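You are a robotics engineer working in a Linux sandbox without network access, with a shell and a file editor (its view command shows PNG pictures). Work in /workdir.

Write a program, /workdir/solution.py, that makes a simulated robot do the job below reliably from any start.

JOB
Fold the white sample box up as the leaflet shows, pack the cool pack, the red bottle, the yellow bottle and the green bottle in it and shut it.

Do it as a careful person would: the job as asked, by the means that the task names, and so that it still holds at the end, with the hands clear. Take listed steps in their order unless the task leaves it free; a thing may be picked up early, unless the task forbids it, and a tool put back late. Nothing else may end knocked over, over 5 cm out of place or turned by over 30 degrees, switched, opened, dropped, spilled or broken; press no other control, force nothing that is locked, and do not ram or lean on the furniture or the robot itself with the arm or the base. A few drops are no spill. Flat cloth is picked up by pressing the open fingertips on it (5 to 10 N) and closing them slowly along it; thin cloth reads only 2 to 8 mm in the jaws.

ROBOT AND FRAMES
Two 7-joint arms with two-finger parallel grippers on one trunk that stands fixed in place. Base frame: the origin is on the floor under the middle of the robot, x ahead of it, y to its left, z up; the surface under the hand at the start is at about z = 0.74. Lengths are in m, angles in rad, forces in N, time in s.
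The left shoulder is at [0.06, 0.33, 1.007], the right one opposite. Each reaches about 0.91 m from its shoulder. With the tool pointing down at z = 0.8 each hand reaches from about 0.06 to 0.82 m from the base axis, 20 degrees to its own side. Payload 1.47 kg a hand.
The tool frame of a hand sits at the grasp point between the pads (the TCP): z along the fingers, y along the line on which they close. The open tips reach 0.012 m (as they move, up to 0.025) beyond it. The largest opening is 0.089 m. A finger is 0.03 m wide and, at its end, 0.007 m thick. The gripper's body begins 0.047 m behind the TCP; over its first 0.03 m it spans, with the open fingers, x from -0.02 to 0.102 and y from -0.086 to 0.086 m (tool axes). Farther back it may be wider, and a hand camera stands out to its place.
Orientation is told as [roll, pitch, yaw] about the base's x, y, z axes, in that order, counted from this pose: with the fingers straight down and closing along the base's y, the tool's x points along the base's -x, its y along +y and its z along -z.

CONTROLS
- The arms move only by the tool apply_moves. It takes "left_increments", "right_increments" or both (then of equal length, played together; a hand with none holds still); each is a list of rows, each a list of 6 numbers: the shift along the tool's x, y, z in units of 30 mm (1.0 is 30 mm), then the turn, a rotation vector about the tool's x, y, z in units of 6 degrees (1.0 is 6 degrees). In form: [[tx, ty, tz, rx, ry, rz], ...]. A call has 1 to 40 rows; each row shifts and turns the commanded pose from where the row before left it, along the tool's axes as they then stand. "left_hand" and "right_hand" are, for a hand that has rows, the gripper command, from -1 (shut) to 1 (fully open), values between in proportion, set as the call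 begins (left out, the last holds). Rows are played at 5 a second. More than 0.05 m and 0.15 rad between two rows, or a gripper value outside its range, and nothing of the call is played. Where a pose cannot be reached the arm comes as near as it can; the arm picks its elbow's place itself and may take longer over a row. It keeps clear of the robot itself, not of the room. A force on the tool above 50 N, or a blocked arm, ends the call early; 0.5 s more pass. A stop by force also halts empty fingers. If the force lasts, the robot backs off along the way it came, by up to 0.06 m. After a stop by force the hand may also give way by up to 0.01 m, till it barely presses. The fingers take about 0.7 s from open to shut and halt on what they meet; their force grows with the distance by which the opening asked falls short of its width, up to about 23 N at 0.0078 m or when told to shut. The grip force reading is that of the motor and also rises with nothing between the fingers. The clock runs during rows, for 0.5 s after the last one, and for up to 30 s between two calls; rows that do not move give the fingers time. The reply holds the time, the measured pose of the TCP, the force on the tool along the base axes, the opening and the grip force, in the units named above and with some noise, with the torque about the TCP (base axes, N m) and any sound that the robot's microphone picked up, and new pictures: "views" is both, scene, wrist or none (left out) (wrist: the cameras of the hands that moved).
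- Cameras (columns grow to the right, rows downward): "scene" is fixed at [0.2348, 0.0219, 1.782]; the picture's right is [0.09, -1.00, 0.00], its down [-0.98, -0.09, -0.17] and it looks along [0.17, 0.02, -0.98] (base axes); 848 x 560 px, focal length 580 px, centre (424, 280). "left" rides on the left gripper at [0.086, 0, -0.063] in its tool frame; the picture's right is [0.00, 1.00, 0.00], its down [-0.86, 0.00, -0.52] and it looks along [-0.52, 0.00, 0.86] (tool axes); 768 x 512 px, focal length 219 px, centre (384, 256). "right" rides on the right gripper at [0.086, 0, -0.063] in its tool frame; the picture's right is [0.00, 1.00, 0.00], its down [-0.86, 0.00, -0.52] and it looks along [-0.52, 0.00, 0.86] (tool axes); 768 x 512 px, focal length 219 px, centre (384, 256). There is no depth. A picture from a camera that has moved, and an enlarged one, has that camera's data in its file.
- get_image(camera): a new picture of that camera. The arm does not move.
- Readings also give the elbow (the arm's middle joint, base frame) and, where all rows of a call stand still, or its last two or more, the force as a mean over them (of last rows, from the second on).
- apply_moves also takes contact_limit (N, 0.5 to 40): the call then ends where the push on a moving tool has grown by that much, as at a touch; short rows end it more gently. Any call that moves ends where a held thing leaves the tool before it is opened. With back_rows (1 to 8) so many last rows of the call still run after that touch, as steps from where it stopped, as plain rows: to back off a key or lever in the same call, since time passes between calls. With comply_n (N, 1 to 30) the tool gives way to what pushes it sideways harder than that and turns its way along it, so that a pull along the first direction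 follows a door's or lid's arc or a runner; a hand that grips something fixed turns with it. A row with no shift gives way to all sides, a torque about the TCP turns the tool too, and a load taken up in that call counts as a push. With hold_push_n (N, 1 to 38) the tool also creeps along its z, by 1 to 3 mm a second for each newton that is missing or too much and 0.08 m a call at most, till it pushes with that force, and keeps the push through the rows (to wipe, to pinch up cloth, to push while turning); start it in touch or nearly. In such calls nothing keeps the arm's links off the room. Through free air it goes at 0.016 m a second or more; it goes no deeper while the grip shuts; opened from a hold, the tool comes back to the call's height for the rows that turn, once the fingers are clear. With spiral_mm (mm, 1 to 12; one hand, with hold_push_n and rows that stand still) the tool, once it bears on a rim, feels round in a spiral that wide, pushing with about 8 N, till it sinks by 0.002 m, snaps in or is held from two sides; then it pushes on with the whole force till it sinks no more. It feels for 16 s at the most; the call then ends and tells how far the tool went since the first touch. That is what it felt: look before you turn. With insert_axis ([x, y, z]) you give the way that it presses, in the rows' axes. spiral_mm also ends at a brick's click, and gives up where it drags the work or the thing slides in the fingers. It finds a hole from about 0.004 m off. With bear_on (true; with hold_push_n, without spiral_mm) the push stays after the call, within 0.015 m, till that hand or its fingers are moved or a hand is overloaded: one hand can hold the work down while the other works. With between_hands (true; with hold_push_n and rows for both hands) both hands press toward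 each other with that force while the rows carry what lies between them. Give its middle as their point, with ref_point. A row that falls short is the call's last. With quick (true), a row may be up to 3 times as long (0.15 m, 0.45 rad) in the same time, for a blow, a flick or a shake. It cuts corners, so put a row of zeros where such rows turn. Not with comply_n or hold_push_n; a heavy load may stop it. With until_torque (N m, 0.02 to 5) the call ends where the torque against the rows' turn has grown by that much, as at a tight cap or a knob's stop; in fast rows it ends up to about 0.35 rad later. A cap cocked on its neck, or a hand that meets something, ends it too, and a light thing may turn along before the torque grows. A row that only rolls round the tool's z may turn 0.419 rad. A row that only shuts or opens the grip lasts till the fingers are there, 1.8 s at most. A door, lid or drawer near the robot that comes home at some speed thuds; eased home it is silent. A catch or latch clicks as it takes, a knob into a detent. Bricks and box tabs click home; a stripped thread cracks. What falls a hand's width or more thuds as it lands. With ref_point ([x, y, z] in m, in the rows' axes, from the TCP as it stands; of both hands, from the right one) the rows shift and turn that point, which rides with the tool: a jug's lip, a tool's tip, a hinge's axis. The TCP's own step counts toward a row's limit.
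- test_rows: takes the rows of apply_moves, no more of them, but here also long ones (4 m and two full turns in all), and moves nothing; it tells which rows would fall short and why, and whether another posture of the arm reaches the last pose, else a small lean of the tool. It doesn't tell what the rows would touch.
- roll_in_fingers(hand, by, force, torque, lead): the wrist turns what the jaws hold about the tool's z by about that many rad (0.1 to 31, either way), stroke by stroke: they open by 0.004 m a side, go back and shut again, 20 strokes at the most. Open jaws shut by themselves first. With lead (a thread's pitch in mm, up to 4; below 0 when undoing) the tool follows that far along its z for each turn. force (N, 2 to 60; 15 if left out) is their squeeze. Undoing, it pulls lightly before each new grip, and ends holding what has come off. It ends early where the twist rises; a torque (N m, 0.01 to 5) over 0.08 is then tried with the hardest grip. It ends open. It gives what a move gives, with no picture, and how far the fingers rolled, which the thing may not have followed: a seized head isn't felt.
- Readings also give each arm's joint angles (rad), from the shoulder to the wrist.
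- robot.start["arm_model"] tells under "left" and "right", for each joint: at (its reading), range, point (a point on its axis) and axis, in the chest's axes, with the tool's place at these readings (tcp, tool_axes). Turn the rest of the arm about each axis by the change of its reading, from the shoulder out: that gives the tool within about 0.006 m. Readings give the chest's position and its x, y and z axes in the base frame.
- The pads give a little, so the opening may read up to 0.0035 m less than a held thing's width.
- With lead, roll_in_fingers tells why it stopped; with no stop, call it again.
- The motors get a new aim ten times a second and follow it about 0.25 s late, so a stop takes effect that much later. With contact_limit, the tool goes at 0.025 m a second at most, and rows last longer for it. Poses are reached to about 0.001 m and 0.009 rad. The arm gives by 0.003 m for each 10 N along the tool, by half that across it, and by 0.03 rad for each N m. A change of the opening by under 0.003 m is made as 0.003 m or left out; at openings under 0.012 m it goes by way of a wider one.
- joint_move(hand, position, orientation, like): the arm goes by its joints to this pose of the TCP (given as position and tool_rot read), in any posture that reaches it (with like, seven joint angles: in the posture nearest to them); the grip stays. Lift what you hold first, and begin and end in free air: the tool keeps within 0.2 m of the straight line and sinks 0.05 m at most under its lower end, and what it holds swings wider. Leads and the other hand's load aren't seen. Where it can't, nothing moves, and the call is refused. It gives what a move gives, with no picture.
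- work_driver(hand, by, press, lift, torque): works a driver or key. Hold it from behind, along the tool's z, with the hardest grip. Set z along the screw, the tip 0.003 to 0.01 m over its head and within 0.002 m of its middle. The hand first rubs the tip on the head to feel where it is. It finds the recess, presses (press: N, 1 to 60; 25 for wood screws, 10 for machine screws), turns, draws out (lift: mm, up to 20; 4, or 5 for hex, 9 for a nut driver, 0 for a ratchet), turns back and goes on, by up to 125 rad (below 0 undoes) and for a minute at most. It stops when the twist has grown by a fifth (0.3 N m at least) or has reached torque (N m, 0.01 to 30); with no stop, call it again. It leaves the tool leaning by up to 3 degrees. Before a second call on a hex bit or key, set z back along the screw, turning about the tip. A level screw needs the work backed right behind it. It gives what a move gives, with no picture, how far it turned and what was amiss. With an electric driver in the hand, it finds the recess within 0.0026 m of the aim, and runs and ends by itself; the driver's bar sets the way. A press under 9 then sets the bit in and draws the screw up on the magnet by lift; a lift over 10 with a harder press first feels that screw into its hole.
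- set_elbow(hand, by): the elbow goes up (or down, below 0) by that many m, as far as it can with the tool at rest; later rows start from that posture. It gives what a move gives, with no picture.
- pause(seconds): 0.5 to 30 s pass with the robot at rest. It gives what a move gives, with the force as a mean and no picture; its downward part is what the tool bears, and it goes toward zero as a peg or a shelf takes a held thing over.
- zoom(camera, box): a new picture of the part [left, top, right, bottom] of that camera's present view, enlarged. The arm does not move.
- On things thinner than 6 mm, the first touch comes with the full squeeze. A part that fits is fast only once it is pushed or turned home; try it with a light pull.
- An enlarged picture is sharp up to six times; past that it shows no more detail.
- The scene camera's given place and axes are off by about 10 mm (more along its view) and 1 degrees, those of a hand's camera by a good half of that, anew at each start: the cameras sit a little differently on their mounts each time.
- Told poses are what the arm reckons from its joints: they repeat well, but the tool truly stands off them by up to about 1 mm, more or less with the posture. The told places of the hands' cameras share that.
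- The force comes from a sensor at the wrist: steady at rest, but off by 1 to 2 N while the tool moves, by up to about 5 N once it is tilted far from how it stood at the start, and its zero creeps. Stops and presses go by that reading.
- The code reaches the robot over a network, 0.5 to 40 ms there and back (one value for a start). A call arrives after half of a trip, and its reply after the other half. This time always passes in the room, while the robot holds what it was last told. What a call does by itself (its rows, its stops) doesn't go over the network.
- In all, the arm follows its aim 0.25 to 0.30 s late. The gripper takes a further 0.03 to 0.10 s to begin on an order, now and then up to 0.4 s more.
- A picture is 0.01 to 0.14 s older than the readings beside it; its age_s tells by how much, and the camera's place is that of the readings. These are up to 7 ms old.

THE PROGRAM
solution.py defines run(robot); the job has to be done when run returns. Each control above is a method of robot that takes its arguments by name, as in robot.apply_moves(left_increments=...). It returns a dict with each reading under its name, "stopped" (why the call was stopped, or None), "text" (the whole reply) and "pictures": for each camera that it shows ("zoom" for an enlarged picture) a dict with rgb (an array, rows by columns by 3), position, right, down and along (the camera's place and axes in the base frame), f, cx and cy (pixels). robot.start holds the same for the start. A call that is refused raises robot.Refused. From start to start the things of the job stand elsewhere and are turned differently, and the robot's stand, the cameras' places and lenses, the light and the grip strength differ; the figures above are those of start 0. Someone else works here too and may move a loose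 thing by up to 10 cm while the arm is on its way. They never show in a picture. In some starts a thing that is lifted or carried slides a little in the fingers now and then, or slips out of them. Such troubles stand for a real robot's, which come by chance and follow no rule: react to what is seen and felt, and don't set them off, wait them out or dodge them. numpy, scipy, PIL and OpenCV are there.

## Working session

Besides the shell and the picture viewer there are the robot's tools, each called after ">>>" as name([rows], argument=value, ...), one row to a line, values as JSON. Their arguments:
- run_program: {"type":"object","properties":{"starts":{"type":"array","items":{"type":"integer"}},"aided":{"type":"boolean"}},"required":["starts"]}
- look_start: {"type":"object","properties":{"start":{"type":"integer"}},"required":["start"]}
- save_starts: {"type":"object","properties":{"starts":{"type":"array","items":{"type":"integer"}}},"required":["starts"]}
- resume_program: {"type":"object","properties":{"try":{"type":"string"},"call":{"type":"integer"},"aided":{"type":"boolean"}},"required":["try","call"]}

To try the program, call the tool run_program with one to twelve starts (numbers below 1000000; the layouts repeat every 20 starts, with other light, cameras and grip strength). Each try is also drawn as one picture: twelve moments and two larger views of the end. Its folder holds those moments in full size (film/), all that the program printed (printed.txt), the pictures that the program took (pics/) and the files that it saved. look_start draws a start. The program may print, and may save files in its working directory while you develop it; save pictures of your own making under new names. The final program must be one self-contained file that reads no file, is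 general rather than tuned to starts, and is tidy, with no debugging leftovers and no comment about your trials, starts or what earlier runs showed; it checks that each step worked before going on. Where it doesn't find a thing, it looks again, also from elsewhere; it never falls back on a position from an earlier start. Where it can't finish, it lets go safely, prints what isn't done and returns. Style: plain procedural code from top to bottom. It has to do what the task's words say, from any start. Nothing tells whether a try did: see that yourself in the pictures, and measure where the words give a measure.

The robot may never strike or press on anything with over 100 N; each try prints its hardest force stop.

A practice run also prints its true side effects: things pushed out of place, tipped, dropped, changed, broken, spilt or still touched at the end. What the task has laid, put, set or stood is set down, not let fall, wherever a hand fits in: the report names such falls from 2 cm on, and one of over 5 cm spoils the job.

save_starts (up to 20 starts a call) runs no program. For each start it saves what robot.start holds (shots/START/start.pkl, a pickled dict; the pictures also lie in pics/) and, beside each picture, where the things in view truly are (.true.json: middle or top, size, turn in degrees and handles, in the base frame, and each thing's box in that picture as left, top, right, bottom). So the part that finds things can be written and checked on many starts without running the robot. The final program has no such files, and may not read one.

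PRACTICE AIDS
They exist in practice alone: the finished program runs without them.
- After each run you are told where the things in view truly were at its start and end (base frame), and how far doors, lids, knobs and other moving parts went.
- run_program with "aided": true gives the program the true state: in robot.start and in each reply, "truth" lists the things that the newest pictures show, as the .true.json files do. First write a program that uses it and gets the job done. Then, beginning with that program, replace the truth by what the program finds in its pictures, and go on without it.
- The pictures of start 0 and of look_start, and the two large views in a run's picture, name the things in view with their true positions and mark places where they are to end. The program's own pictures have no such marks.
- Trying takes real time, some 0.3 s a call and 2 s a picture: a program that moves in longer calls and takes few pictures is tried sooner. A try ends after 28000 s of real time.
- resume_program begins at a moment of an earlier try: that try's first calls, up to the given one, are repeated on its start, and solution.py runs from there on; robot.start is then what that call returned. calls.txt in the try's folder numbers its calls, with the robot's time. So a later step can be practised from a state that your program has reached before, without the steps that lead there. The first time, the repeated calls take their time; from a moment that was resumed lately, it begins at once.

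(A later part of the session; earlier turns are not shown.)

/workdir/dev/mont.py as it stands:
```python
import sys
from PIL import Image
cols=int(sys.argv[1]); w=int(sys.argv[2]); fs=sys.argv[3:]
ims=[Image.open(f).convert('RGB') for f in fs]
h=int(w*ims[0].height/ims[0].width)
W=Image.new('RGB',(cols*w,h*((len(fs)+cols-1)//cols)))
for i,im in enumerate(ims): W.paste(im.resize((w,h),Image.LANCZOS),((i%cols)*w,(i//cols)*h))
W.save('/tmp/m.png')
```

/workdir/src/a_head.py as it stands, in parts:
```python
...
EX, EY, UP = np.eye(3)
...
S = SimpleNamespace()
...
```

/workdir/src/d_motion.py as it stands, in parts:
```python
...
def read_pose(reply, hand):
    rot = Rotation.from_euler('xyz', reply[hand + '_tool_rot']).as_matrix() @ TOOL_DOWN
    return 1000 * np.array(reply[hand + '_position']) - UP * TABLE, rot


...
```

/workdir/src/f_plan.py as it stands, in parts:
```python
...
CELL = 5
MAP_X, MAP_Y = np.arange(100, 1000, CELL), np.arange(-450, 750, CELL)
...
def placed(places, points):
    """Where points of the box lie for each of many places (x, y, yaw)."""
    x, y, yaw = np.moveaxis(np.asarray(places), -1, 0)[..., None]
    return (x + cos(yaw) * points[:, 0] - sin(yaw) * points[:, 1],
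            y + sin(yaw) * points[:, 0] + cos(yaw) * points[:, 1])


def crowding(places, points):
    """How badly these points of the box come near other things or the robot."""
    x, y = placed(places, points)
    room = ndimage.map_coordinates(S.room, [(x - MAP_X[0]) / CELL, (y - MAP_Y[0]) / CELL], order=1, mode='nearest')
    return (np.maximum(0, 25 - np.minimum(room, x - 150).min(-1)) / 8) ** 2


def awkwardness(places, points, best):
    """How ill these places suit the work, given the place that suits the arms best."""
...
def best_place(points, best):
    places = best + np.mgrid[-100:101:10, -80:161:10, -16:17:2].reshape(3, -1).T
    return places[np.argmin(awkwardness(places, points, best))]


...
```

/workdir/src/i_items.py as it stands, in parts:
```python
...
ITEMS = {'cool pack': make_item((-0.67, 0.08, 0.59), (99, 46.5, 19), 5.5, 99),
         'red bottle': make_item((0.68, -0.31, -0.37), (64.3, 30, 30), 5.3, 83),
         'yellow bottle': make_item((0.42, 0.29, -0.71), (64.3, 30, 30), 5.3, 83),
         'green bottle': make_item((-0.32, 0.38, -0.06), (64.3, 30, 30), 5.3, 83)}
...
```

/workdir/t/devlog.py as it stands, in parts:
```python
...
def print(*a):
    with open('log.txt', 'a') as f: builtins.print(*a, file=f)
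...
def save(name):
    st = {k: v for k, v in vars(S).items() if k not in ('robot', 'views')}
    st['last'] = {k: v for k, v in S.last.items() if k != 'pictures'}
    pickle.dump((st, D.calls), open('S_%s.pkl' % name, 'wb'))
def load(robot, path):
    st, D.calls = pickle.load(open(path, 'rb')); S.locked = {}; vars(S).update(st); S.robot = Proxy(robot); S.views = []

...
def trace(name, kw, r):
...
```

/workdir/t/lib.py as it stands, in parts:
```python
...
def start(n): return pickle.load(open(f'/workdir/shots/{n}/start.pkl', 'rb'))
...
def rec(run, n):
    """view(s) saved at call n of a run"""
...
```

```bash
cd /workdir && for s in 2 12 18 17 16 11; do echo "== $s"; grep -h -B2 SHORT runs/065_start$s/trace.txt | cut -c1-520; tail -n 1 runs/065_start$s/log.txt | cut -c1-200; done
```

```text
== 2
267 pick:1460<pack_item:1523<pack:1543 | R4 tip[234.6 125.9  13.2] F[0.1 0.3 0.7] g48.0
268 carry:1469<put:1483<pack_item:1526 | R3 tip[234.1 126.3  53. ] F[ 0.   0.  -0.2] g48.0
269 carry:1469<put:1484<pack_item:1526 | R21 tip[-44.9   2.1  58.2] F[-0.1  0.5  0.5] g48.0 SHORT ['right hand out of reach, approached as far as the arm can: row 20 (row 20: the arm is stretched; short by 0.009 m and 0.0 rad)'] [0.63, -0.42, -0.96, 2.37, -0.39, 1.05, 0.7] [1.04, 1.32, 0.03, 0.37, -0.03, 1.46, 1.06]
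[271] t524 failed box 417 252 -90.1 seen 0.88 err [-1.4  1. ] -0.1 front 90/89 top 82/87 inner 97/92 back 41/40 flap 56/? ls 89/89 lfe 90/90 lbe 91/90 lw 52/50 rs 89/? rfe 90/90 rbe 90/90 rw 49/?
== 12
279 pick:1460<pack_item:1523<pack:1543 | R4 tip[353.   51.7  13.5] F[0.1 0.1 0.2] g47.9
280 carry:1469<put:1483<pack_item:1526 | R3 tip[353.   51.5  53.2] F[ 0.   0.  -1.1] g47.9
281 carry:1469<put:1484<pack_item:1526 | R23 tip[-44.5   1.1  57.1] F[-0.   0.1 -1.2] g47.9 SHORT ['right hand out of reach, approached as far as the arm can: row 22 (row 22: the arm is stretched; short by 0.009 m and 0.0 rad)'] [0.95, -0.36, -1.18, 2.26, -0.39, 1.06, 0.74] [0.99, 1.35, 0.06, 0.31, -0.06, 1.48, 1.04]
[283] t555 failed box 451 230 -92.0 seen 0.69 err [ 0.2 -0.7] 0.1 front 90/89 top 82/86 inner 97/93 back 40/41 flap 56/? ls 89/89 lfe 90/90 lbe 89/90 lw 48/? rs 89/89 rfe 90/90 rbe 89/90 rw 50/?
== 18
253 pick:1460<pack_item:1523<pack:1543 | R4 tip[318.1 133.   13.3] F[0.2 0.3 0.5] g48.0
254 carry:1469<put:1483<pack_item:1526 | R3 tip[318.3 132.6  53.5] F[ 0.3  0.2 -0.6] g48.0
255 carry:1469<put:1484<pack_item:1526 | R23 tip[-44.5   1.7  57.4] F[ 0.3  0.  -0.3] g48.0 SHORT ['right hand out of reach, approached as far as the arm can: row 22 (row 22: the arm is stretched; short by 0.009 m and 0.0 rad)'] [0.63, -0.45, -0.98, 2.38, -0.42, 1.07, 0.63] [1.08, 1.35, -0.01, 0.32, 0.01, 1.48, 1.14]
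[257] t489 failed box 395 263 -93.8 seen 0.88 err [ 0.1 -1.2] -0.1 front 90/89 top 82/83 inner 97/96 back 39/39 flap 57/? ls 89/89 lfe 90/90 lbe 89/90 lw 51/? rs 89/90 rfe 90/90 rbe 90/90 rw 50/?
== 17
276 carry:1469<put:1484<pack_item:1526 | R27 tip[-11.4   1.6  57.4] F[ 0.1 -0.6 -0.4] g82.8
277 track:692<put:1487<pack_item:1526 right true [-124.8    1. ] 0.1 front 89 top 85 inner 94 back 41 ls 89 lbe 90 lw 51 rs 89 rfe 90 rbe 90 rw 50
278 carry:1469<put:1491<pack_item:1526 | R7 tip[53.8  0.7 57.4] F[-0.4 -0.3 -0.8] g82.8 SHORT ['right hand out of reach, approached as far as the arm can: row 4 (row 4: the arm is stretched; short by 0.023 m and 0.0 rad)'] [0.77, -0.4, -1.0, 2.35, -0.39, 1.06, 0.74] [0.97, 1.31, 0.32, 0.42, -0.32, 1.43, -0.42]
[280] t531 failed box 430 345 -92.7 seen 0.95 err [60.1 -1. ] 0.3 front 90/89 top 82/85 inner 97/94 back 41/40 flap 55/? ls 89/89 lfe 90/90 lbe 90/? lw 51/? rs 89/89 rfe 90/90 rbe 90/90 rw 50/50
== 16
365 tuck_flap:1606<shut:1636 | L3 tip[ 0.2 51.1 65.5] F[ 0.  -0.3 -1.4] g80.1
366 tuck_flap:1607<shut:1636 | L9 tip[-0.2 37.5 54.3] F[-0.2  1.4  0.7] g80.3
367 tuck_flap:1608<shut:1636 | R36 tip[117.5 -80.8 109. ] F[ 0.1 -0.5  0. ] g0.0 SHORT ['right hand out of reach, approached as far as the arm can: row 18 (row 18: the arm would meet the other arm; short by 0.005 m and 0.122 rad)'] [0.98, 0.63, -0.87, 1.9, 0.49, 1.38, 1.36] [0.58, 0.28, 0.42, 2.01, -0.03, 0.85, 0.04]
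[369] t733 failed box 423 223 -94.3 seen 0.85 err [-0.1 -2.5] -0.3 front 90/? top 82/86 inner 97/93 back 89/91 lid 69/68 flap 60/54 ls 89/? lfe 90/? lbe 89/90 lw 87/87 rs 89/89 rfe 90/? rbe 88/90 rw 8
== 11
110 track:692<stayed:717<hold_base:918 right true [0.1 0.3] 0.2 ls 73 rs 73
111 sweep_ear:996<fold_front_ear:1006 | L1 tip[-139.1  -99.5   67.2] F[ 0.2 -0.2  0.2] g0.0 | R0 tip[24.5 24.7  7. ] F[ 0.4  0.2 17.5] g0.0
112 lower:528<sweep_ear:997<fold_front_ear:1006 | L5 tip[-139.   -98.5   18.9] F[-0.4  0.2  0.3] g0.0 | R0 tip[24.5 24.7  7. ] F[ 0.6  0.2 16.9] g0.0 SHORT ['left hand out of reach, approached as far as the arm can: row 3 (row 3: joint 2, 4 at its end (1 is at the shoulder); short by 0.011 m and 0.0 rad)'] [0.54, -2.02, -1.56, 3.16, -1.55, 2.02, 0.95] [1.21, 0.77, -0.17, 1.68, 0.26, 0.33, 0.52]
[114] t224 failed box 369 281 -67.5 seen 0.74 err [ 0.4 -0.8] -0.3 ls 72/73 rs 74/73
```

```bash
cd /workdir && for s in 9 19; do echo "== $s"; tail -n 14 runs/065_start$s/trace.txt | cut -c1-260; grep -v '^ *File\|^    ' runs/065_start$s/log.txt | cut -c1-200; done
```

```text
== 9
106 sweep_ear:998<fold_front_ear:1006 | L0 tip[-45.7  25.7   3.1] F[-0.2  1.4 19. ] g0.0 | R22 tip[ 81.1 -35.5   7.6] F[-0.5 -0.2 -0.5] g0.0
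107 sweep_ear:999<fold_front_ear:1006 | L0 tip[-45.6  25.7   3.1] F[-0.2  1.5 19.5] g0.0 | R8 tip[ 71.8 -95.7  76.6] F[ 0.2 -0.1 -0.4] g0.0
108 free_base:925<fold_front_ear:1007 | L2 tip[-45.9  24.7   4.1] F[-0.6  0.2  0.9] g0.0
109 free_base:926<fold_front_ear:1007 | L3 tip[-45.7  25.   75.2] F[-0.6  0.2  0.5] g0.0
110 travel:573<overview:708<fold_front_ear:1009 | L9 tip[-116.5   30.7  169.4] F[-0.9 -0.2  0.7] g0.0 | R9 tip[116.3  28.5 170.2] F[ 0.1  0.2 -0.4] g0.0
111 track:692<overview:709<fold_front_ear:1009 left true [-0.2  0. ] 0.4 ls 67 lfe 87 lbe -6 rs 64 rfe 88
112 track:692<overview:709<fold_front_ear:1009 right true [-0.2  0. ] 0.4 ls 67 lfe 87 lbe -6 rs 64 rfe 88
113 travel:573<hover:895<raise_front:1032 | L7 tip[-96.7  13.1  71.4] F[-0.5 -0.1  1. ] g50.0 | R7 tip[136.7 -31.3  69.9] F[-0.  -0.1 -0.3] g0.0
114 track:692<stayed:717<hover:896 left true [0.  0.5] 0.3 ls 67 lfe 87 lbe -6 rs 64 rfe 88
115 track:692<stayed:717<hover:896 right true [0.  0.5] 0.3 ls 67 lfe 87 lbe -6 rs 64 rfe 88
116 lower:528<raise_front:1033 | L6 tip[-100.1   12.4    9.4] F[-0.7  0.2  0.8] g50.0
117 raise_front:1034 | L6 tip[-98.9  13.2  10. ] F[-0.4 -0.9  6.2] g2.8 STOP
118  left true [-2.5  1.9] 0.3 ls 90 lfe 87 lbe -6 rs 64 rfe 87
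119  right true [-2.5  1.9] 0.3 ls 90 lfe 87 lbe -6 rs 64 rfe 87
[21] t45 laid box 431 267 -61.5 seen 0.99 err [-7.3  0.2] -0.4 
[34] t71 cal box 434 260 -61.3 seen 0.92 err [-0.  -0.6] -0.2 
[57] t111 rs box 434 260 -61.3 seen 0.97 err [ 0.1 -0.5] 0.0 rs 72/72
[80] t152 ls box 434 259 -61.4 seen 0.97 err [-0.2 -0.7] -0.2 ls 73/74 lfe -5/-6 lbe -6/-6 rs 72/72
[96] t178 le box 434 258 -61.3 seen 0.96 err [-0.2 -0.7] -0.3 ls 67/67 lfe 86/87 lbe -6/-6 rs 71/72
[112] t203 re box 433 258 -61.4 seen 0.92 err [-0.  -0.5] -0.3 ls 66/67 lfe 86/87 lbe -6/-6 rs 63/64 rfe 75/88
   [117] STOP stopped in row 1 (left hand): the force on the tool passed its limit at 50 N (the readings
mbda: lock_front()),
<run_path>.Trouble: an arm was stopped: stopped in row 1 (left hand): the force on the tool passed its limit at 50 N (the readings are from after the stop); the commanded pose is now the measured one

[119] t211 failed box 433 258 -61.4 seen 0.79 err [ 2.5 -1.9] -0.3 ls 67/90 lfe 86/87 lbe -7/-6 rs 64/64 rfe 76/87
== 19
120 sweep_ear:998<fold_front_ear:1006 | L0 tip[-46.7  25.4   2.9] F[-0.6 -0.1 16.4] g0.0 | R22 tip[ 80.3 -34.7   7.1] F[-0.7 -0.5 -0.3] g0.0
121 sweep_ear:999<fold_front_ear:1006 | L0 tip[-46.7  25.4   2.9] F[-0.7 -0.3 16.5] g0.0 | R8 tip[ 71.9 -94.9  76.7] F[-0.2 -0.5 -0.5] g0.0
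122 free_base:925<fold_front_ear:1007 | L2 tip[-45.8  25.8   5.5] F[ 0.2 -0.4 -0.1] g0.0
123 free_base:926<fold_front_ear:1007 | L3 tip[-46.2  26.3  75.3] F[ 0.1 -0.1 -0.4] g0.0
124 travel:573<overview:708<fold_front_ear:1009 | L9 tip[-115.4   30.4  170.8] F[-0.1 -0.  -0.1] g0.0 | R9 tip[115.5  30.  169.8] F[ 0.  -0.1 -0. ] g0.0
125 track:692<overview:709<fold_front_ear:1009 left true [-0.   1.3] 0.4 ls 65 lfe 87 lbe -4 rs 63 rfe 86
126 track:692<overview:709<fold_front_ear:1009 right true [-0.   1.3] 0.4 ls 65 lfe 87 lbe -4 rs 63 rfe 86
127 travel:573<hover:895<raise_front:1032 | L7 tip[-97.   12.9  72.6] F[ 0.  -0.1  0.1] g49.9 | R7 tip[135.7 -30.2  69.9] F[ 0.1 -0.2 -0.3] g0.0
128 track:692<stayed:717<hover:896 left true [0.6 0.8] 0.2 ls 65 lfe 87 lbe -4 rs 63 rfe 86
129 track:692<stayed:717<hover:896 right true [0.6 0.8] 0.2 ls 65 lfe 87 lbe -4 rs 63 rfe 86
130 lower:528<raise_front:1033 | L6 tip[-100.5   12.5   10.4] F[ 0.2  0.  -0.1] g49.9
131 raise_front:1034 | L6 tip[-98.6  13.5  10.2] F[0.7 1.1 2.6] g2.9 STOP
132  left true [-2.6  1.9] 0.2 ls 90 lfe 87 lbe -4 rs 63 rfe 86
133  right true [-2.6  1.9] 0.2 ls 90 lfe 87 lbe -4 rs 63 rfe 86
   [21] STOP stopped in row 2 (left hand): the held thing left the tool; the commanded pose is now the 
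[33] t67 laid box 480 223 -59.0 seen 1.00 err [-3.4  1.8] -0.2 
[46] t93 cal box 480 219 -58.8 seen 0.92 err [ 0.  -0.5] -0.0 
[71] t137 rs box 478 219 -58.8 seen 0.86 err [ 0.  -0.6] -0.0 rs 71/72
[94] t177 ls box 479 219 -59.1 seen 0.84 err [-0.5 -0.8] -0.0 ls 73/73 lfe -3/-4 lbe -4/-4 rs 71/72
[110] t203 le box 479 218 -59.0 seen 0.83 err [-0.1 -0.5] -0.1 ls 65/65 lfe 88/87 lbe -5/-4 rs 72/72
[126] t227 re box 478 218 -59.0 seen 0.73 err [-0.6 -0.8] -0.2 ls 65/65 lfe 88/87 lbe -4/-4 rs 62/63 rfe 73/86
   [131] STOP stopped in row 1 (left hand): the force on the tool passed its limit at 50 N (the readings
mbda: lock_front()),
<run_path>.Trouble: an arm was stopped: stopped in row 1 (left hand): the force on the tool passed its limit at 50 N (the readings are from after the stop); the commanded pose is now the measured one

[133] t242 failed box 478 218 -59.0 seen 0.71 err [ 2.6 -1.9] -0.2 ls 66/90 lfe 87/87 lbe -4/-4 rs 63/63 rfe 73/86
```

```bash
cd /workdir && for s in 2 12 13 14 15 16 17 18; do echo "== $s"; n=$(grep -n 'raise_front:1034' runs/065_start$s/trace.txt | cut -d: -f1); sed -n "$((n-2)),$((n+1))p" runs/065_start$s/trace.txt | cut -c1-200; done; echo; sed -n '236,280p' runs/065_start17/trace.txt | cut -c1-190
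```

```text
== 2
123 track:692<stayed:717<hover:896 right true [ 0.8 -0.9] 0.1 ls 66 lfe 89 lbe -5 rs 65 rfe 88
124 lower:528<raise_front:1033 | L6 tip[-101.    12.1   10.1] F[-0.1 -0.1  0.2] g50.4
125 raise_front:1034 | L6 tip[-97.5  12.7   9.2] F[-1.2 -0.5  3.5] g2.9
126 lower:528<raise_front:1037 | L0 tip[-97.5  12.6   9.2] F[-0.7 -0.9  3.9] g2.9 | R4 tip[135.8 -30.3  32.8] F[ 0.1 -0.1 -0.2] g0.0
== 12
139 track:692<stayed:717<hover:896 right true [0.5 0.3] 0.1 ls 65 lfe 88 rs 64 rfe 87
140 lower:528<raise_front:1033 | L6 tip[-99.8  10.7   9.1] F[0.  0.3 0.1] g50.1
141 raise_front:1034 | L6 tip[-96.8  10.5   8.7] F[-0.8  0.1  3. ] g2.8
142 lower:528<raise_front:1037 | L0 tip[-96.7  10.6   8.7] F[-0.3 -0.6  3.2] g2.8 | R4 tip[136.6 -30.8  32.3] F[ 0.2 -0.   0.2] g0.0
== 13
115 track:692<stayed:717<hover:896 right true [ 0.2 -0.1] 0.2 ls 68 lfe 86 lbe -9 rs 65 rfe 88
116 lower:528<raise_front:1033 | L6 tip[-99.4  12.3   8.7] F[ 0.2 -0.1 -0.2] g49.7
117 raise_front:1034 | L6 tip[-95.4  12.4   7.6] F[-1.  -0.2  3.5] g2.8
118 lower:528<raise_front:1037 | R4 tip[135.8 -30.5  31.6] F[-0.4 -0.4 -0. ] g0.0
== 14
133 track:692<stayed:717<hover:896 right true [0.6 0.8] 0.2 ls 65 lfe 87 lbe -3 rs 65 rfe 87
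134 lower:528<raise_front:1033 | L6 tip[-100.3   12.8    9.2] F[ 0.3 -0.3 -0.1] g49.9
135 raise_front:1034 | L6 tip[-97.   12.6   8.5] F[-1.2 -0.1  3.6] g2.9
136 lower:528<raise_front:1037 | L0 tip[-96.6  12.5   8.4] F[-0.2 -1.   3.6] g2.9 | R4 tip[135.7 -30.   31.4] F[-0.2  0.2 -0.5] g0.0
== 15
128 track:692<stayed:717<hover:896 right true [ 0.9 -0.2] 0.1 ls 67 lfe 89 lbe -6 rs 65 rfe 87
129 lower:528<raise_front:1033 | L6 tip[-100.8   11.8   10.2] F[ 0.1 -0.1 -0.2] g50.3
130 raise_front:1034 | L6 tip[-96.8  12.1   9.2] F[-1.1 -0.3  3.6] g2.7
131 lower:528<raise_front:1037 | L0 tip[-96.7  11.9   9.1] F[-0.6 -0.9  3.7] g2.7 | R4 tip[135.  -31.   32.1] F[-0.1 -0.1 -0.2] g0.0
== 16
130 track:692<stayed:717<hover:896 right true [ 1.4 -0.1] 0.5 ls 66 lfe 88 lbe -5 rs 64 rfe 88
131 lower:528<raise_front:1033 | L6 tip[-101.2   11.4   10.9] F[-0.7 -0.3 -0.4] g49.7
132 raise_front:1034 | L6 tip[-96.9  12.5  10.3] F[-2.  -0.7  5.1] g2.9
133 lower:528<raise_front:1037 | L0 tip[-96.8  12.2  10.3] F[-1.2 -1.4  5. ] g2.9 | R4 tip[136.2 -30.3  31.6] F[0.  0.  0.4] g0.0
== 17
117 track:692<stayed:717<hover:896 right true [0.8 0.2] 0.2 ls 67 lfe 88 lbe -5 rs 65 rfe 87
118 lower:528<raise_front:1033 | L6 tip[-101.1   11.9    8.6] F[ 0.1  0.  -0.1] g49.6
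119 raise_front:1034 | L6 tip[-97.7  12.1   7.5] F[-0.5 -0.5  4. ] g2.8
120 lower:528<raise_front:1037 | R4 tip[135.2 -31.   32. ] F[-0.4  0.1  0.2] g0.0
== 18
116 track:692<stayed:717<hover:896 right true [ 0.1 -0. ] 0.0 ls 66 lfe 88 lbe -6 rs 66 rfe 89
117 lower:528<raise_front:1033 | L6 tip[-100.3   12.1    8.9] F[ 0.3  0.6 -0.3] g49.7
118 raise_front:1034 | L6 tip[-96.7  11.9   7.7] F[0.2 0.1 3.3] g2.9
119 lower:528<raise_front:1037 | L0 tip[-96.7  11.8   7.7] F[ 0.3 -0.5  3.2] g2.9 | R4 tip[137.1 -30.6  30.5] F[-0.3  0.   0.2] g0.0

236 take_front:1169<fold_wings_and_flap:1274 | L4 tip[-50.5 -65.5   7.9] F[ 0.5 -0.2  0. ] g9.2
237 fold_wings_and_flap:1275 | R3 tip[104.6  59.9 132. ] F[-0.  -0.1 -0. ] g50.0
238 fold_wings_and_flap:1276 | R6 tip[120.1  42.1 218.6] F[ 0.3 -0.2 -0.2] g50.0
239 leave_front:1098<fold_wings_and_flap:1277 | L3 tip[-50.4 -65.5   8.2] F[ 0.3 -0.2  0.1] g30.4
240 leave_front:1099<fold_wings_and_flap:1277 | L3 tip[-50.4 -66.   75.3] F[ 0.2  0.  -0.2] g30.4
241 travel:573<overview:708<fold_wings_and_flap:1279 | L15 tip[-115.6   30.9  168.9] F[ 0.2 -0.1  0. ] g30.4 | R15 tip[114.1  28.9 171.1] F[-0.1 -0.2 -0. ] g50.0
242 track:692<overview:709<fold_wings_and_flap:1279 left true [-0. -0.] -0.1 top 85 flap 55 ls 89 lfe 90 lbe 90 lw 51 rs 89 rfe 90 rbe 90 rw 50
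243 track:692<overview:709<fold_wings_and_flap:1279 right true [-0. -0.] -0.1 top 85 ls 89 lfe 90 lbe 90 lw 51 rs 89 rfe 90 rbe 90 rw 50
244 fly:579<pack:1541 | L7 tip[-230.7   -0.3  169. ] F[ 0.5 -0.2 -0.3] g30.4
245 swing_to:538<fly:580<pack:1541 | L0 tip[-230.2   -0.1  169.5] F[ 0.4 -0.2  0.1] g30.4
246 fly:581<pack:1541 | L2 tip[-230.     0.   169.5] F[ 0.6 -0.1 -0. ] g30.4
247 fly:579<look_for:1391<pick:1445 | R9 tip[366.9  25.5 203.7] F[ 0.2 -0.6 -0.5] g88.8
248 swing_to:538<fly:580<look_for:1391 | R0 tip[367.1  27.3 204.2] F[ 0.1 -0.3 -0.3] g88.8
249 fly:581<look_for:1391<pick:1445 | R2 tip[367.2  27.5 204.6] F[ 0.1 -0.2 -0.3] g88.8
250 look_for:1392<pick:1445<pack_item:1523 right true [ 0.4 -0.7] -0.1 front 89 top 85 inner 94 back 41 ls 89 lfe 90 lbe 90 lw 51
251 fly:579<pick:1447<pack_item:1523 | R7 tip[351.4 121.7 174.5] F[-0.3 -0.5  0.3] g66.8
252 swing_to:538<fly:580<pick:1447 | R0 tip[351.  121.2 174.4] F[-0.1 -0.1 -0.3] g66.8
253 fly:581<pick:1447<pack_item:1523 | R5 tip[351.  121.1  69.9] F[-0.1 -0.4  0.2] g66.8
254 pick:1448<pack_item:1523<pack:1543 right true [ 0.4 -0.3] -0.2 top 85 inner 94 ls 89 lfe 90 lbe 90 lw 51 rs 89 rbe 90 rw 50
255 pick:1458<pack_item:1523<pack:1543 | R3 tip[351.1 120.1  52.2] F[-0.  -0.1 -0.2] g66.8
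256 pick:1459<pack_item:1523<pack:1543 | R4 tip[350.9 121.   17. ] F[-0.3 -0.5  0.2] g66.8
257 pick:1460<pack_item:1523<pack:1543 | R4 tip[350.9 121.   13.5] F[-0.2 -0.5  0.3] g48.0
258 carry:1469<put:1483<pack_item:1526 | R3 tip[350.9 120.9  53.5] F[-0.2 -0.4 -0.6] g48.0
259 carry:1469<put:1484<pack_item:1526 | R23 tip[-53.3   2.3  57.7] F[ 0.2 -0.4 -1.1] g48.0
260 track:692<put:1487<pack_item:1526 right true [ 0.4 -0.7] -0.1 front 89 top 85 inner 94 back 41 ls 89 lfe 90 lbe 90 lw 51 rfe 90 rbe 90
261 carry:1469<put:1491<pack_item:1526 | R2 tip[-53.4   2.2  58.7] F[ 0.  -0.4 -1. ] g48.0
262 put:1493<pack_item:1526<pack:1543 | R5 tip[-53.4   2.2   8.5] F[-0.2 -0.2 -0.7] g48.0
263 put:1499<pack_item:1526<pack:1543 | R4 tip[-53.5   2.2   9.1] F[-0.2 -0.1 -0.1] g52.0
264 put:1500<pack_item:1526<pack:1543 | R5 tip[-53.5   2.   69.9] F[ 0.  -0.6 -0.4] g52.0
265 travel:573<look_in:1508<pack_item:1527 | R7 tip[  0.4 -62.7 141.4] F[ 0.3 -0.4 -0.1] g88.8
266 track:692<look_in:1509<pack_item:1527 right true [ 0.4 -0.5] -0.0 front 89 top 85 inner 94 back 41 ls 89 lfe 90 lbe 90 rs 89 rfe 90 rbe 90
267 look_in:1511<pack_item:1527<pack:1543 right true [0.2 0.6] 0.0 front 89 top 85 inner 94 back 41 ls 89 lfe 90 lbe 90 rs 89 rfe 90 rbe 90
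268 fly:579<pick:1447<pack_item:1523 | R18 tip[472.6 174.8 182.1] F[-0.2 -0.   0.3] g88.8
269 swing_to:538<fly:580<pick:1447 | R0 tip[473.  174.  181.4] F[ 0.1 -0.3 -0.1] g88.8
270 fly:581<pick:1447<pack_item:1523 | R5 tip[472.9 174.4  67.6] F[-0.1 -0.4 -0.2] g88.8
271 pick:1448<pack_item:1523<pack:1543 right true [0.2 0.5] -0.1 front 89 top 85 inner 94 back 41 ls 89 lfe 90 lbe 90 lw 51
272 pick:1458<pack_item:1523<pack:1543 | R3 tip[468.9 171.6  49.8] F[-0.3 -0.1 -0.2] g88.8
273 pick:1459<pack_item:1523<pack:1543 | R4 tip[468.7 171.8  15.3] F[ 0.  -0.6 -0. ] g88.8
274 pick:1460<pack_item:1523<pack:1543 | R4 tip[468.7 171.9  13.3] F[ 0.1 -0.7  0. ] g82.8
275 carry:1469<put:1483<pack_item:1526 | R3 tip[468.7 171.7  53.6] F[ 0.  -0.6 -0.3] g82.8
276 carry:1469<put:1484<pack_item:1526 | R27 tip[-11.4   1.6  57.4] F[ 0.1 -0.6 -0.4] g82.8
277 track:692<put:1487<pack_item:1526 right true [-124.8    1. ] 0.1 front 89 top 85 inner 94 back 41 ls 89 lbe 90 lw 51 rs 89 rfe 90 rbe 90 rw 50
278 carry:1469<put:1491<pack_item:1526 | R7 tip[53.8  0.7 57.4] F[-0.4 -0.3 -0.8] g82.8 SHORT ['right hand out of reach, approached as far as the arm can: row 4 (row 4: the arm is stretched;
279  left true [-60.1   1. ] -0.3 front 89 top 85 inner 94 back 40 ls 89 lfe 90 rs 89 rfe 90 rbe 90 rw 50
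280  right true [-60.1   1. ] -0.3 front 89 top 85 inner 94 back 40 ls 89 lfe 90 rs 89 rfe 90 rbe 90 rw 50
```

```bash
cd /workdir && cat runs/065_start17/log.txt | cut -c1-160 | head -30; sed -n 116,118p runs/065_start9/calls.txt | cut -c1-400
```

```text
   [18] STOP stopped in row 3 (left hand): the held thing left the tool; the commanded pose is now the 
[22] t48 laid box 459 222 -67.3 seen 0.98 err [0.9 9.5] -0.0 
[35] t74 cal box 449 220 -67.5 seen 0.96 err [-0.6 -0.3] -0.2 
[58] t116 rs box 449 220 -67.4 seen 0.94 err [-0.5 -0.2] -0.1 rs 72/73
[81] t156 ls box 449 219 -67.5 seen 0.89 err [-0.4  0. ] -0.2 ls 73/74 lfe -2/-5 lbe -4/-5 rs 72/73
[98] t183 le box 448 218 -67.5 seen 0.88 err [-0.9 -0.4] -0.2 ls 67/67 lfe 76/88 lbe -4/-5 rs 72/73
[114] t208 re box 449 218 -67.5 seen 0.83 err [-0.8 -0.2] -0.2 ls 67/67 lfe 75/88 lbe -4/-5 rs 64/65 rfe 76/87
[130] t242 raised box 452 221 -66.2 seen 0.80 err [-0.7 -0.1] 0.2 front 85/85 top 6/7 inner 6/6 ls 90/91 lfe 76/89 lbe -4/-5 rs 74/73 rfe 76/88
   [162] HEARD click, click
[163] t302 front box 449 219 -66.2 seen 0.90 err [-0.5 -0.4] 0.2 front 90/89 top 82/78 inner 97/100 ls 89/88 lfe 90/90 lbe -5/-5 rs 89/89 rfe 90/90
[199] t363 ears box 431 220 -92.2 seen 0.85 err [-0.6  0.8] -0.2 front 90/90 top 82/86 inner 97/95 ls 89/89 lfe 90/90 lbe 92/90 rs 89/89 rfe 90/90 rbe 91/90
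[210] t389 back box 431 220 -92.2 seen 0.85 err [-0.6  0.8] -0.2 front 90/90 top 82/86 inner 97/95 back 85/0 lid 5/? ls 89/89 lfe 90/90 lbe 92/90 rs 89/89 rfe 9
[236] t461 taken box 424 220 -92.9 seen 0.83 err [ 0.1 -0.6] 0.1 front 90/89 top 82/85 inner 97/94 back 83/? lid 6/8 flap 55/55 ls 89/89 lfe 90/90 lbe 89/? lw 5
[243] t470 wings box 425 221 -92.8 seen 0.87 err [-0.4  0.3] 0.2 front 90/? top 82/85 inner 97/? back 42/? flap 55/? ls 89/89 lfe 90/90 lbe 90/90 lw 51/51 rs 89
[260] t500 over box 425 221 -92.8 seen 0.87 err [-0.4  0.7] 0.1 front 90/89 top 82/85 inner 97/94 back 42/41 flap 55/? ls 89/89 lfe 90/90 lbe 90/90 lw 51/51 rs 
[267] cool pack at [-53.5   3.6   3. ] -90 miss 0.12 true [-53.7   4.8  13. ] 180 tilt 0
[277] t529 over box 430 345 -92.7 seen 0.95 err [-0.2 -0.6] 0.0 front 90/89 top 82/85 inner 97/94 back 41/41 flap 55/? ls 89/89 lfe 90/? lbe 90/90 lw 51/51 rs 8
olution.py", line 1526, in pack_item
    if put(name, hold, edge):
       ~~~^^^^^^^^^^^^^^^^^^
  File "solution.py", line 1491, in put
    if not carry(hold, over(x + shift, 53)):
           ~~~~~^^^^^^^^^^^^^^^^^^^^^^^^^^^
  File "solution.py", line 1469, in carry
    return go('right', path, step=22, swing=6, settle=1, carrying=True) and held(hold)
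           ~~^^^^^^^^^^^^^^^^^^^^^^^^^^^^^^^^^^^^^^^^^^^^^^^^^^^^^^^^^^
  File "solution.py", line 519, in go
    return move({hand: path}, None if gap is None else {hand: gap}, **how)
  File "solution.py", line 500, in move
    raise Trouble('an arm fell short of where it had to be')
116 209.7 s apply_moves
117 210.6 s apply_moves
118 210.6 s get_image
```

```bash
cd /workdir && cat > t/x.py <<'E'
exec(open('/workdir/t/lib.py').read())
for run, ns in (('065_start17', (271, 277, 280)), ('065_start15', None)):
    R='/workdir/runs/'+run
    if ns is None:
        ns=[int(l.split()[0]) for l in open(R+'/trace.txt') if 'track' in l and '<put' in l]
    for n in ns:
        for v in rec(R, n):
            pos, rot = read_pose(v.d['reply'], 'right')
            print(run, n, v.file, v.hand)
            for k in ITEMS:
                if k in v.T and np.linalg.norm(1000*np.array(v.T[k]['centre'])-UP*740-pos)<80:
                    print('   ', k, 'in tool', (1000*np.array(v.T[k]['centre'])-UP*740-pos)@rot, v.T[k].get('tilt'))
E
python3 t/x.py
```

```text
065_start17 271 /workdir/runs/065_start17/pics/312_right.png right
    red bottle in tool [-2.63 -2.14 56.69] 0
065_start17 277 /workdir/runs/065_start17/pics/318_right.png right
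    red bottle in tool [-0.8   1.34 16.8 ] 2
065_start17 280 /workdir/runs/065_start17/pics/322_right.png right
    red bottle in tool [-0.66  0.72 17.8 ] 2
065_start15 275 /workdir/runs/065_start15/pics/319_right.png right
    cool pack in tool [ 2.41  0.34 18.3 ] 0
065_start15 292 /workdir/runs/065_start15/pics/337_right.png right
    cool pack in tool [42.3   2.19 58.97] 0
    red bottle in tool [-1.61  0.16  4.79] 0
065_start15 323 /workdir/runs/065_start15/pics/370_right.png right
    red bottle in tool [33.93 -0.02 54.2 ] 0
    yellow bottle in tool [-2.12 -0.41  4.2 ] 0
065_start15 340 /workdir/runs/065_start15/pics/388_right.png right
    yellow bottle in tool [33.9  -0.55 54.24] 0
    green bottle in tool [0.08 0.09 5.1 ] 0
```

```bash
cd /workdir && python3 dev/mont.py 2 768 runs/065_start17/pics/318_right.png runs/065_start15/pics/337_right.png runs/065_start15/pics/319_right.png runs/065_start15/pics/370_right.png
```

```text
(no output)
```

View /tmp/m.png

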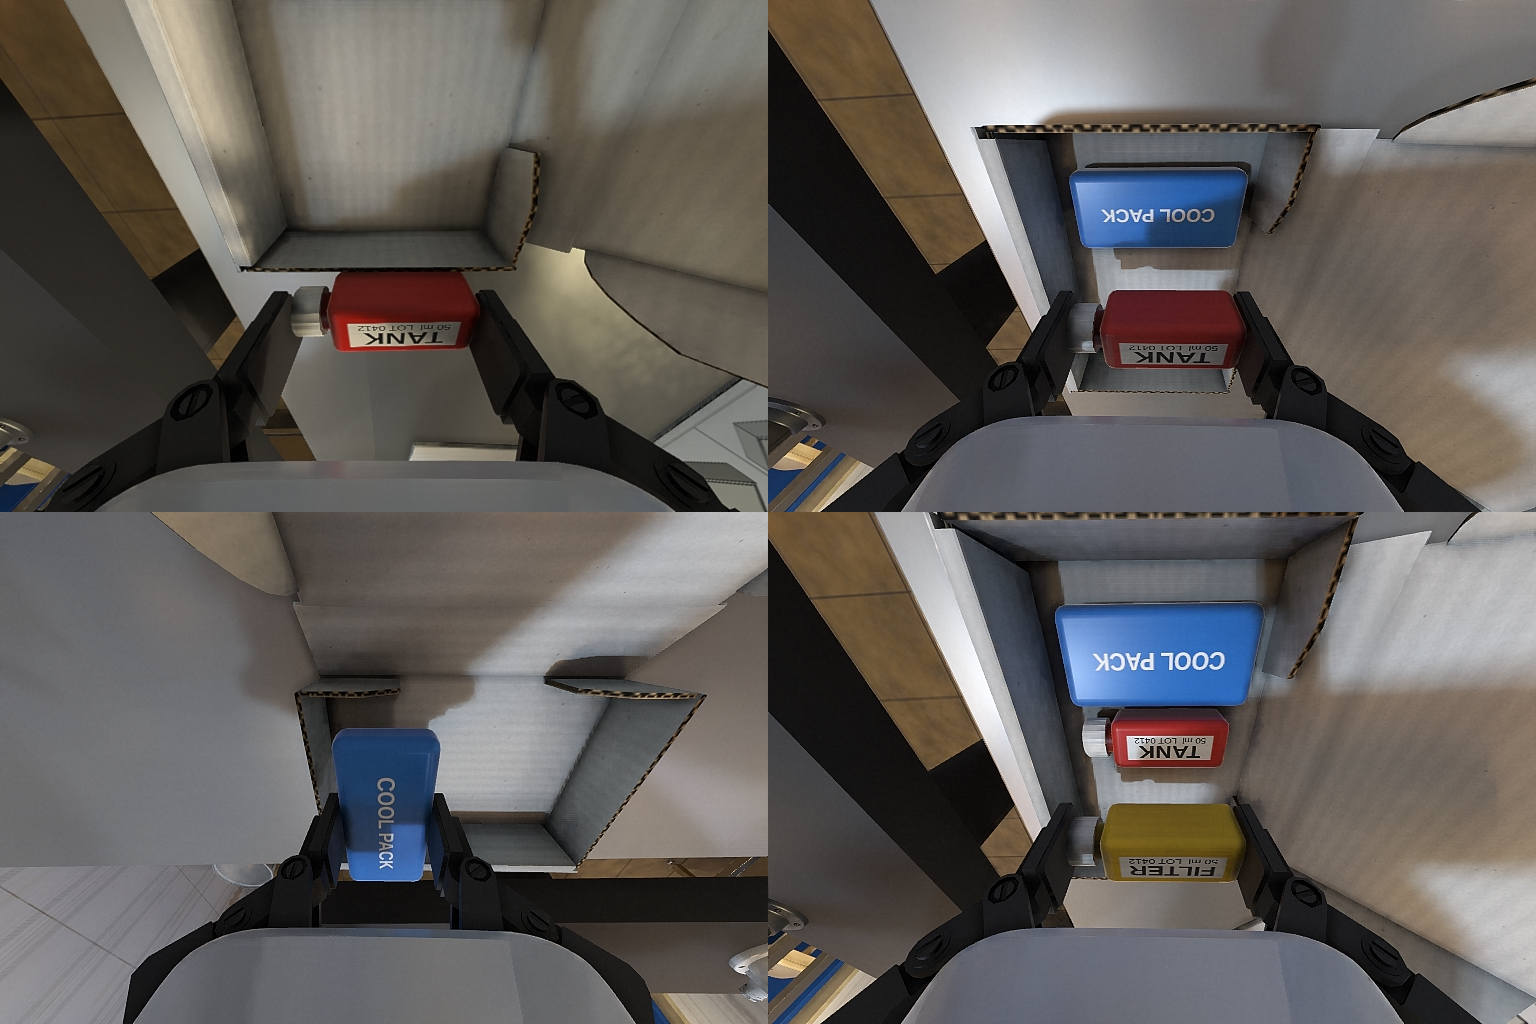

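```bash
cd /workdir && cat > t/plan.py <<'E'
import sys, re, os
exec(open('/workdir/t/lib.py').read())
best = {}
for f in sorted(glob.glob('/workdir/runs/*/S_laid.pkl')):
    best[int(re.search(r'start(\d+)', f)[1]) % 20] = f
tiles = []
for n, f in sorted(best.items()):
    vars(S).update(pickle.load(open(f, 'rb'))[0])
    im = np.full(S.room.shape+(3,), 255, np.uint8); im[S.room < 25] = 225; im[S.room <= 0] = 120; im[MAP_X < S.edge] = (200, 200, 255)
    im = cv2.resize(im, None, fx=2, fy=2, interpolation=cv2.INTER_NEAREST)
    s = '%2d edge %d' % (n, S.edge)
    for nm, col in (('FOLDING', (255, 0, 0)), ('LID', (0, 140, 0)), ('PACKING', (0, 0, 255))):
        if nm+'_ROOM' in globals(): room, pl = globals()[nm+'_ROOM'], globals()[nm+'_PLACE']; args = (room, pl)
        elif nm in globals(): args = (globals()[nm],); room = args[0].room
        else: continue
        p = best_place(*args); x, y = placed(p, room)
        for a, b in zip(x, y): cv2.circle(im, (int((b-MAP_Y[0])/CELL*2), int((a-MAP_X[0])/CELL*2)), 1, col, -1)
        s += ' | %s cost %.1f crowd %.1f' % (p.astype(int), awkwardness(p[None], *args)[0], crowding(p[None], room)[0])
    print(s); im = np.ascontiguousarray(im[::-1, ::-1][40:, 20:420]); cv2.putText(im, str(n), (5, 25), 0, 0.9, (0, 0, 0), 2); tiles.append(np.pad(im, ((1, 1), (1, 1), (0, 0))))
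while len(tiles) % 5: tiles.append(tiles[0]*0)
Image.fromarray(np.vstack([np.hstack(tiles[k:k+5]) for k in range(0, len(tiles), 5)])).save('/tmp/m.png')
E
python3 t/plan.py
```

```text
 0 edge 205 | [430 240 -64] cost 0.2 crowd 0.0 | [420 220 -92] cost 0.0 crowd 0.0
 1 edge 255 | [450 230 -62] cost 0.1 crowd 0.0 | [430 220 -92] cost 0.0 crowd 0.0
 2 edge 305 | [440 240 -62] cost 0.1 crowd 0.0 | [420 250 -90] cost 0.5 crowd 0.0
 3 edge 355 | [470 220 -62] cost 0.4 crowd 0.0 | [470 210 -92] cost 0.7 crowd 0.0
 4 edge 215 | [440 240 -62] cost 0.1 crowd 0.0 | [410 240 -92] cost 0.3 crowd 0.0
 5 edge 300 | [440 240 -64] cost 0.3 crowd 0.1 | [430 220 -92] cost 0.0 crowd 0.0
 6 edge 305 | [450 230 -62] cost 0.1 crowd 0.0 | [430 220 -92] cost 0.0 crowd 0.0
 7 edge 195 | [430 250 -60] cost 0.4 crowd 0.0 | [360 220 -92] cost 2.2 crowd 0.2
 8 edge 245 | [450 230 -62] cost 0.1 crowd 0.0 | [410 230 -90] cost 0.3 crowd 0.0
 9 edge 210 | [440 250 -60] cost 0.9 crowd 0.3 | [380 220 -92] cost 1.0 crowd 0.0
10 edge 260 | [440 230 -62] cost 0.1 crowd 0.0 | [420 220 -92] cost 0.0 crowd 0.0
11 edge 255 | [370 290 -68] cost 5.2 crowd 0.5 | [410 250 -94] cost 0.9 crowd 0.3
12 edge 355 | [460 250 -64] cost 2.2 crowd 0.1 | [460 230 -92] cost 1.0 crowd 0.1
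13 edge 205 | [450 230 -62] cost 0.1 crowd 0.0 | [430 220 -92] cost 0.0 crowd 0.0
14 edge 190 | [450 230 -62] cost 0.1 crowd 0.0 | [430 220 -92] cost 0.0 crowd 0.0
15 edge 295 | [450 230 -62] cost 0.1 crowd 0.0 | [430 220 -92] cost 0.0 crowd 0.0
16 edge 300 | [450 230 -62] cost 0.1 crowd 0.0 | [430 220 -92] cost 0.0 crowd 0.0
17 edge 285 | [450 230 -62] cost 0.1 crowd 0.0 | [430 220 -92] cost 0.0 crowd 0.0
18 edge 210 | [400 280 -62] cost 2.7 crowd 0.2 | [400 260 -92] cost 1.1 crowd 0.1
19 edge 350 | [460 220 -62] cost 0.2 crowd 0.0 | [460 220 -92] cost 0.4 crowd 0.0
```

View /tmp/m.png

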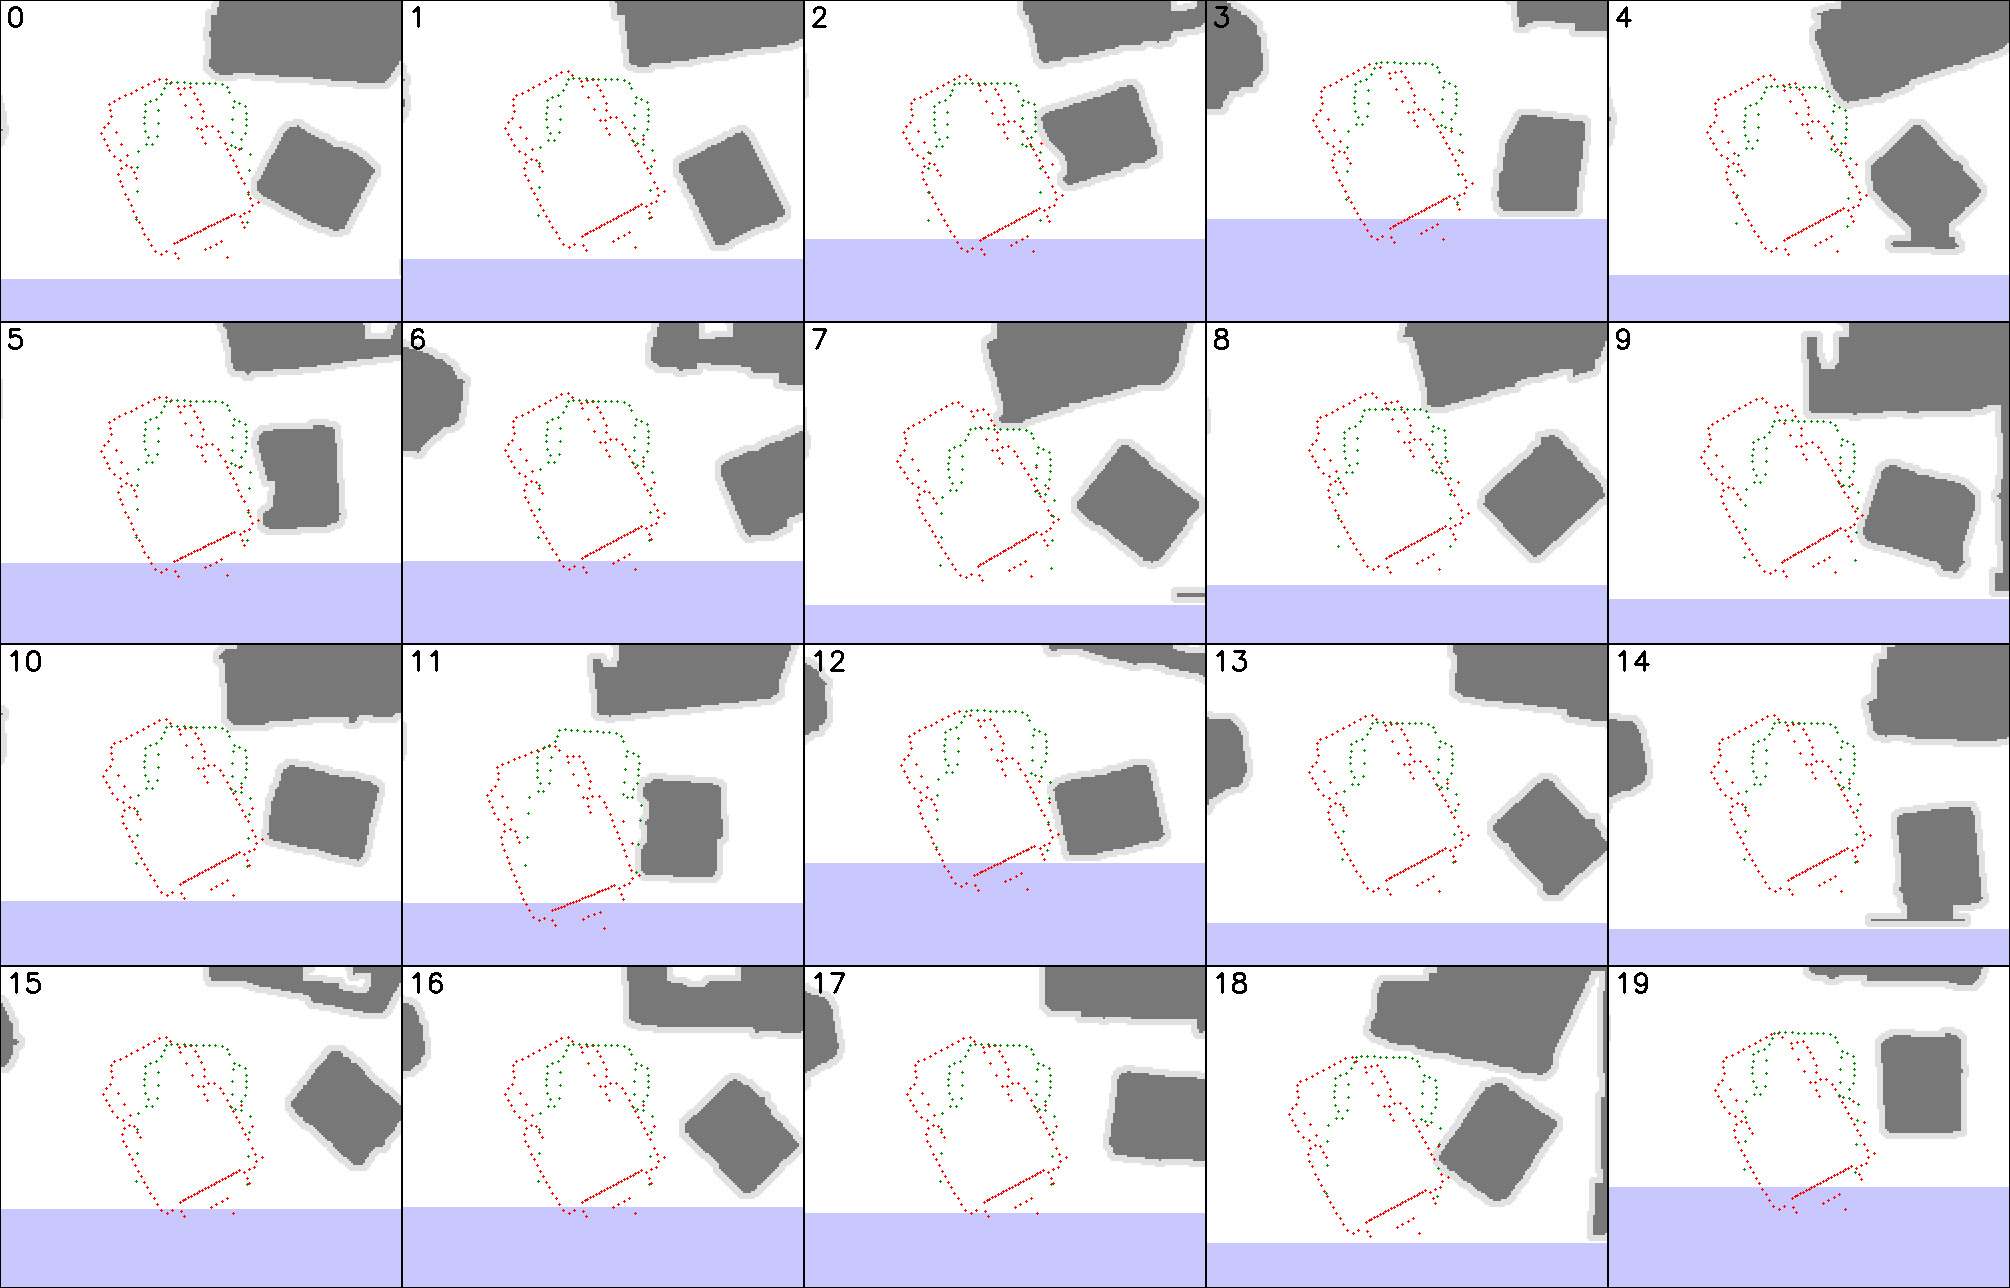

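```bash
cd /workdir && cat > solution.py <<'E'
import numpy as np
def run(robot):
    def show(t, r): print(t, r['left_position'], r['right_position'], r['stopped'], [l for l in r['text'].splitlines() if 'reach' in l or 'row' in l])
    show('start', robot.start)
    show('a', robot.apply_moves(left_increments=[[0, 0.1, 0, 0, 0, 0]]*30, right_increments=[[-1, 0, 0, 0, 0, 0]]*20+[[1, 0, 0, 0, 0, 0]]*10))
    show('b', robot.apply_moves(left_increments=[[0]*6]*3, right_increments=[[0]*6]*3))
    show('c', robot.apply_moves(left_increments=[[0, -0.1, 0, 0, 0, 0]]*3+[[0]*6]*2, right_increments=[[1, 0, 0, 0, 0, 0]]*3+[[0]*6]*2))
    show('d', robot.apply_moves(left_increments=[[0, -0.1, 0, 0, 0, 0]]*10, right_increments=[[-0.1, 0, 0, 0, 0, 0]]*5+[[-1, 0, 0, 0, 0, 0]]*2+[[-0.1, 0, 0, 0, 0, 0]]*3))
    show('e', robot.apply_moves(left_increments=[[0, -0.1, 0, 0, 0, 0]]*10, right_increments=[[-0.1, 0, 0, 0, 0, 0]]*10))
    show('f', robot.apply_moves(left_increments=[[0, -0.1, 0, 0, 0, 0]]*3+[[0]*6]*2, right_increments=[[1, 0, 0, 0, 0, 0]]*3+[[0]*6]*2))
E
```

```text
(no output)
```

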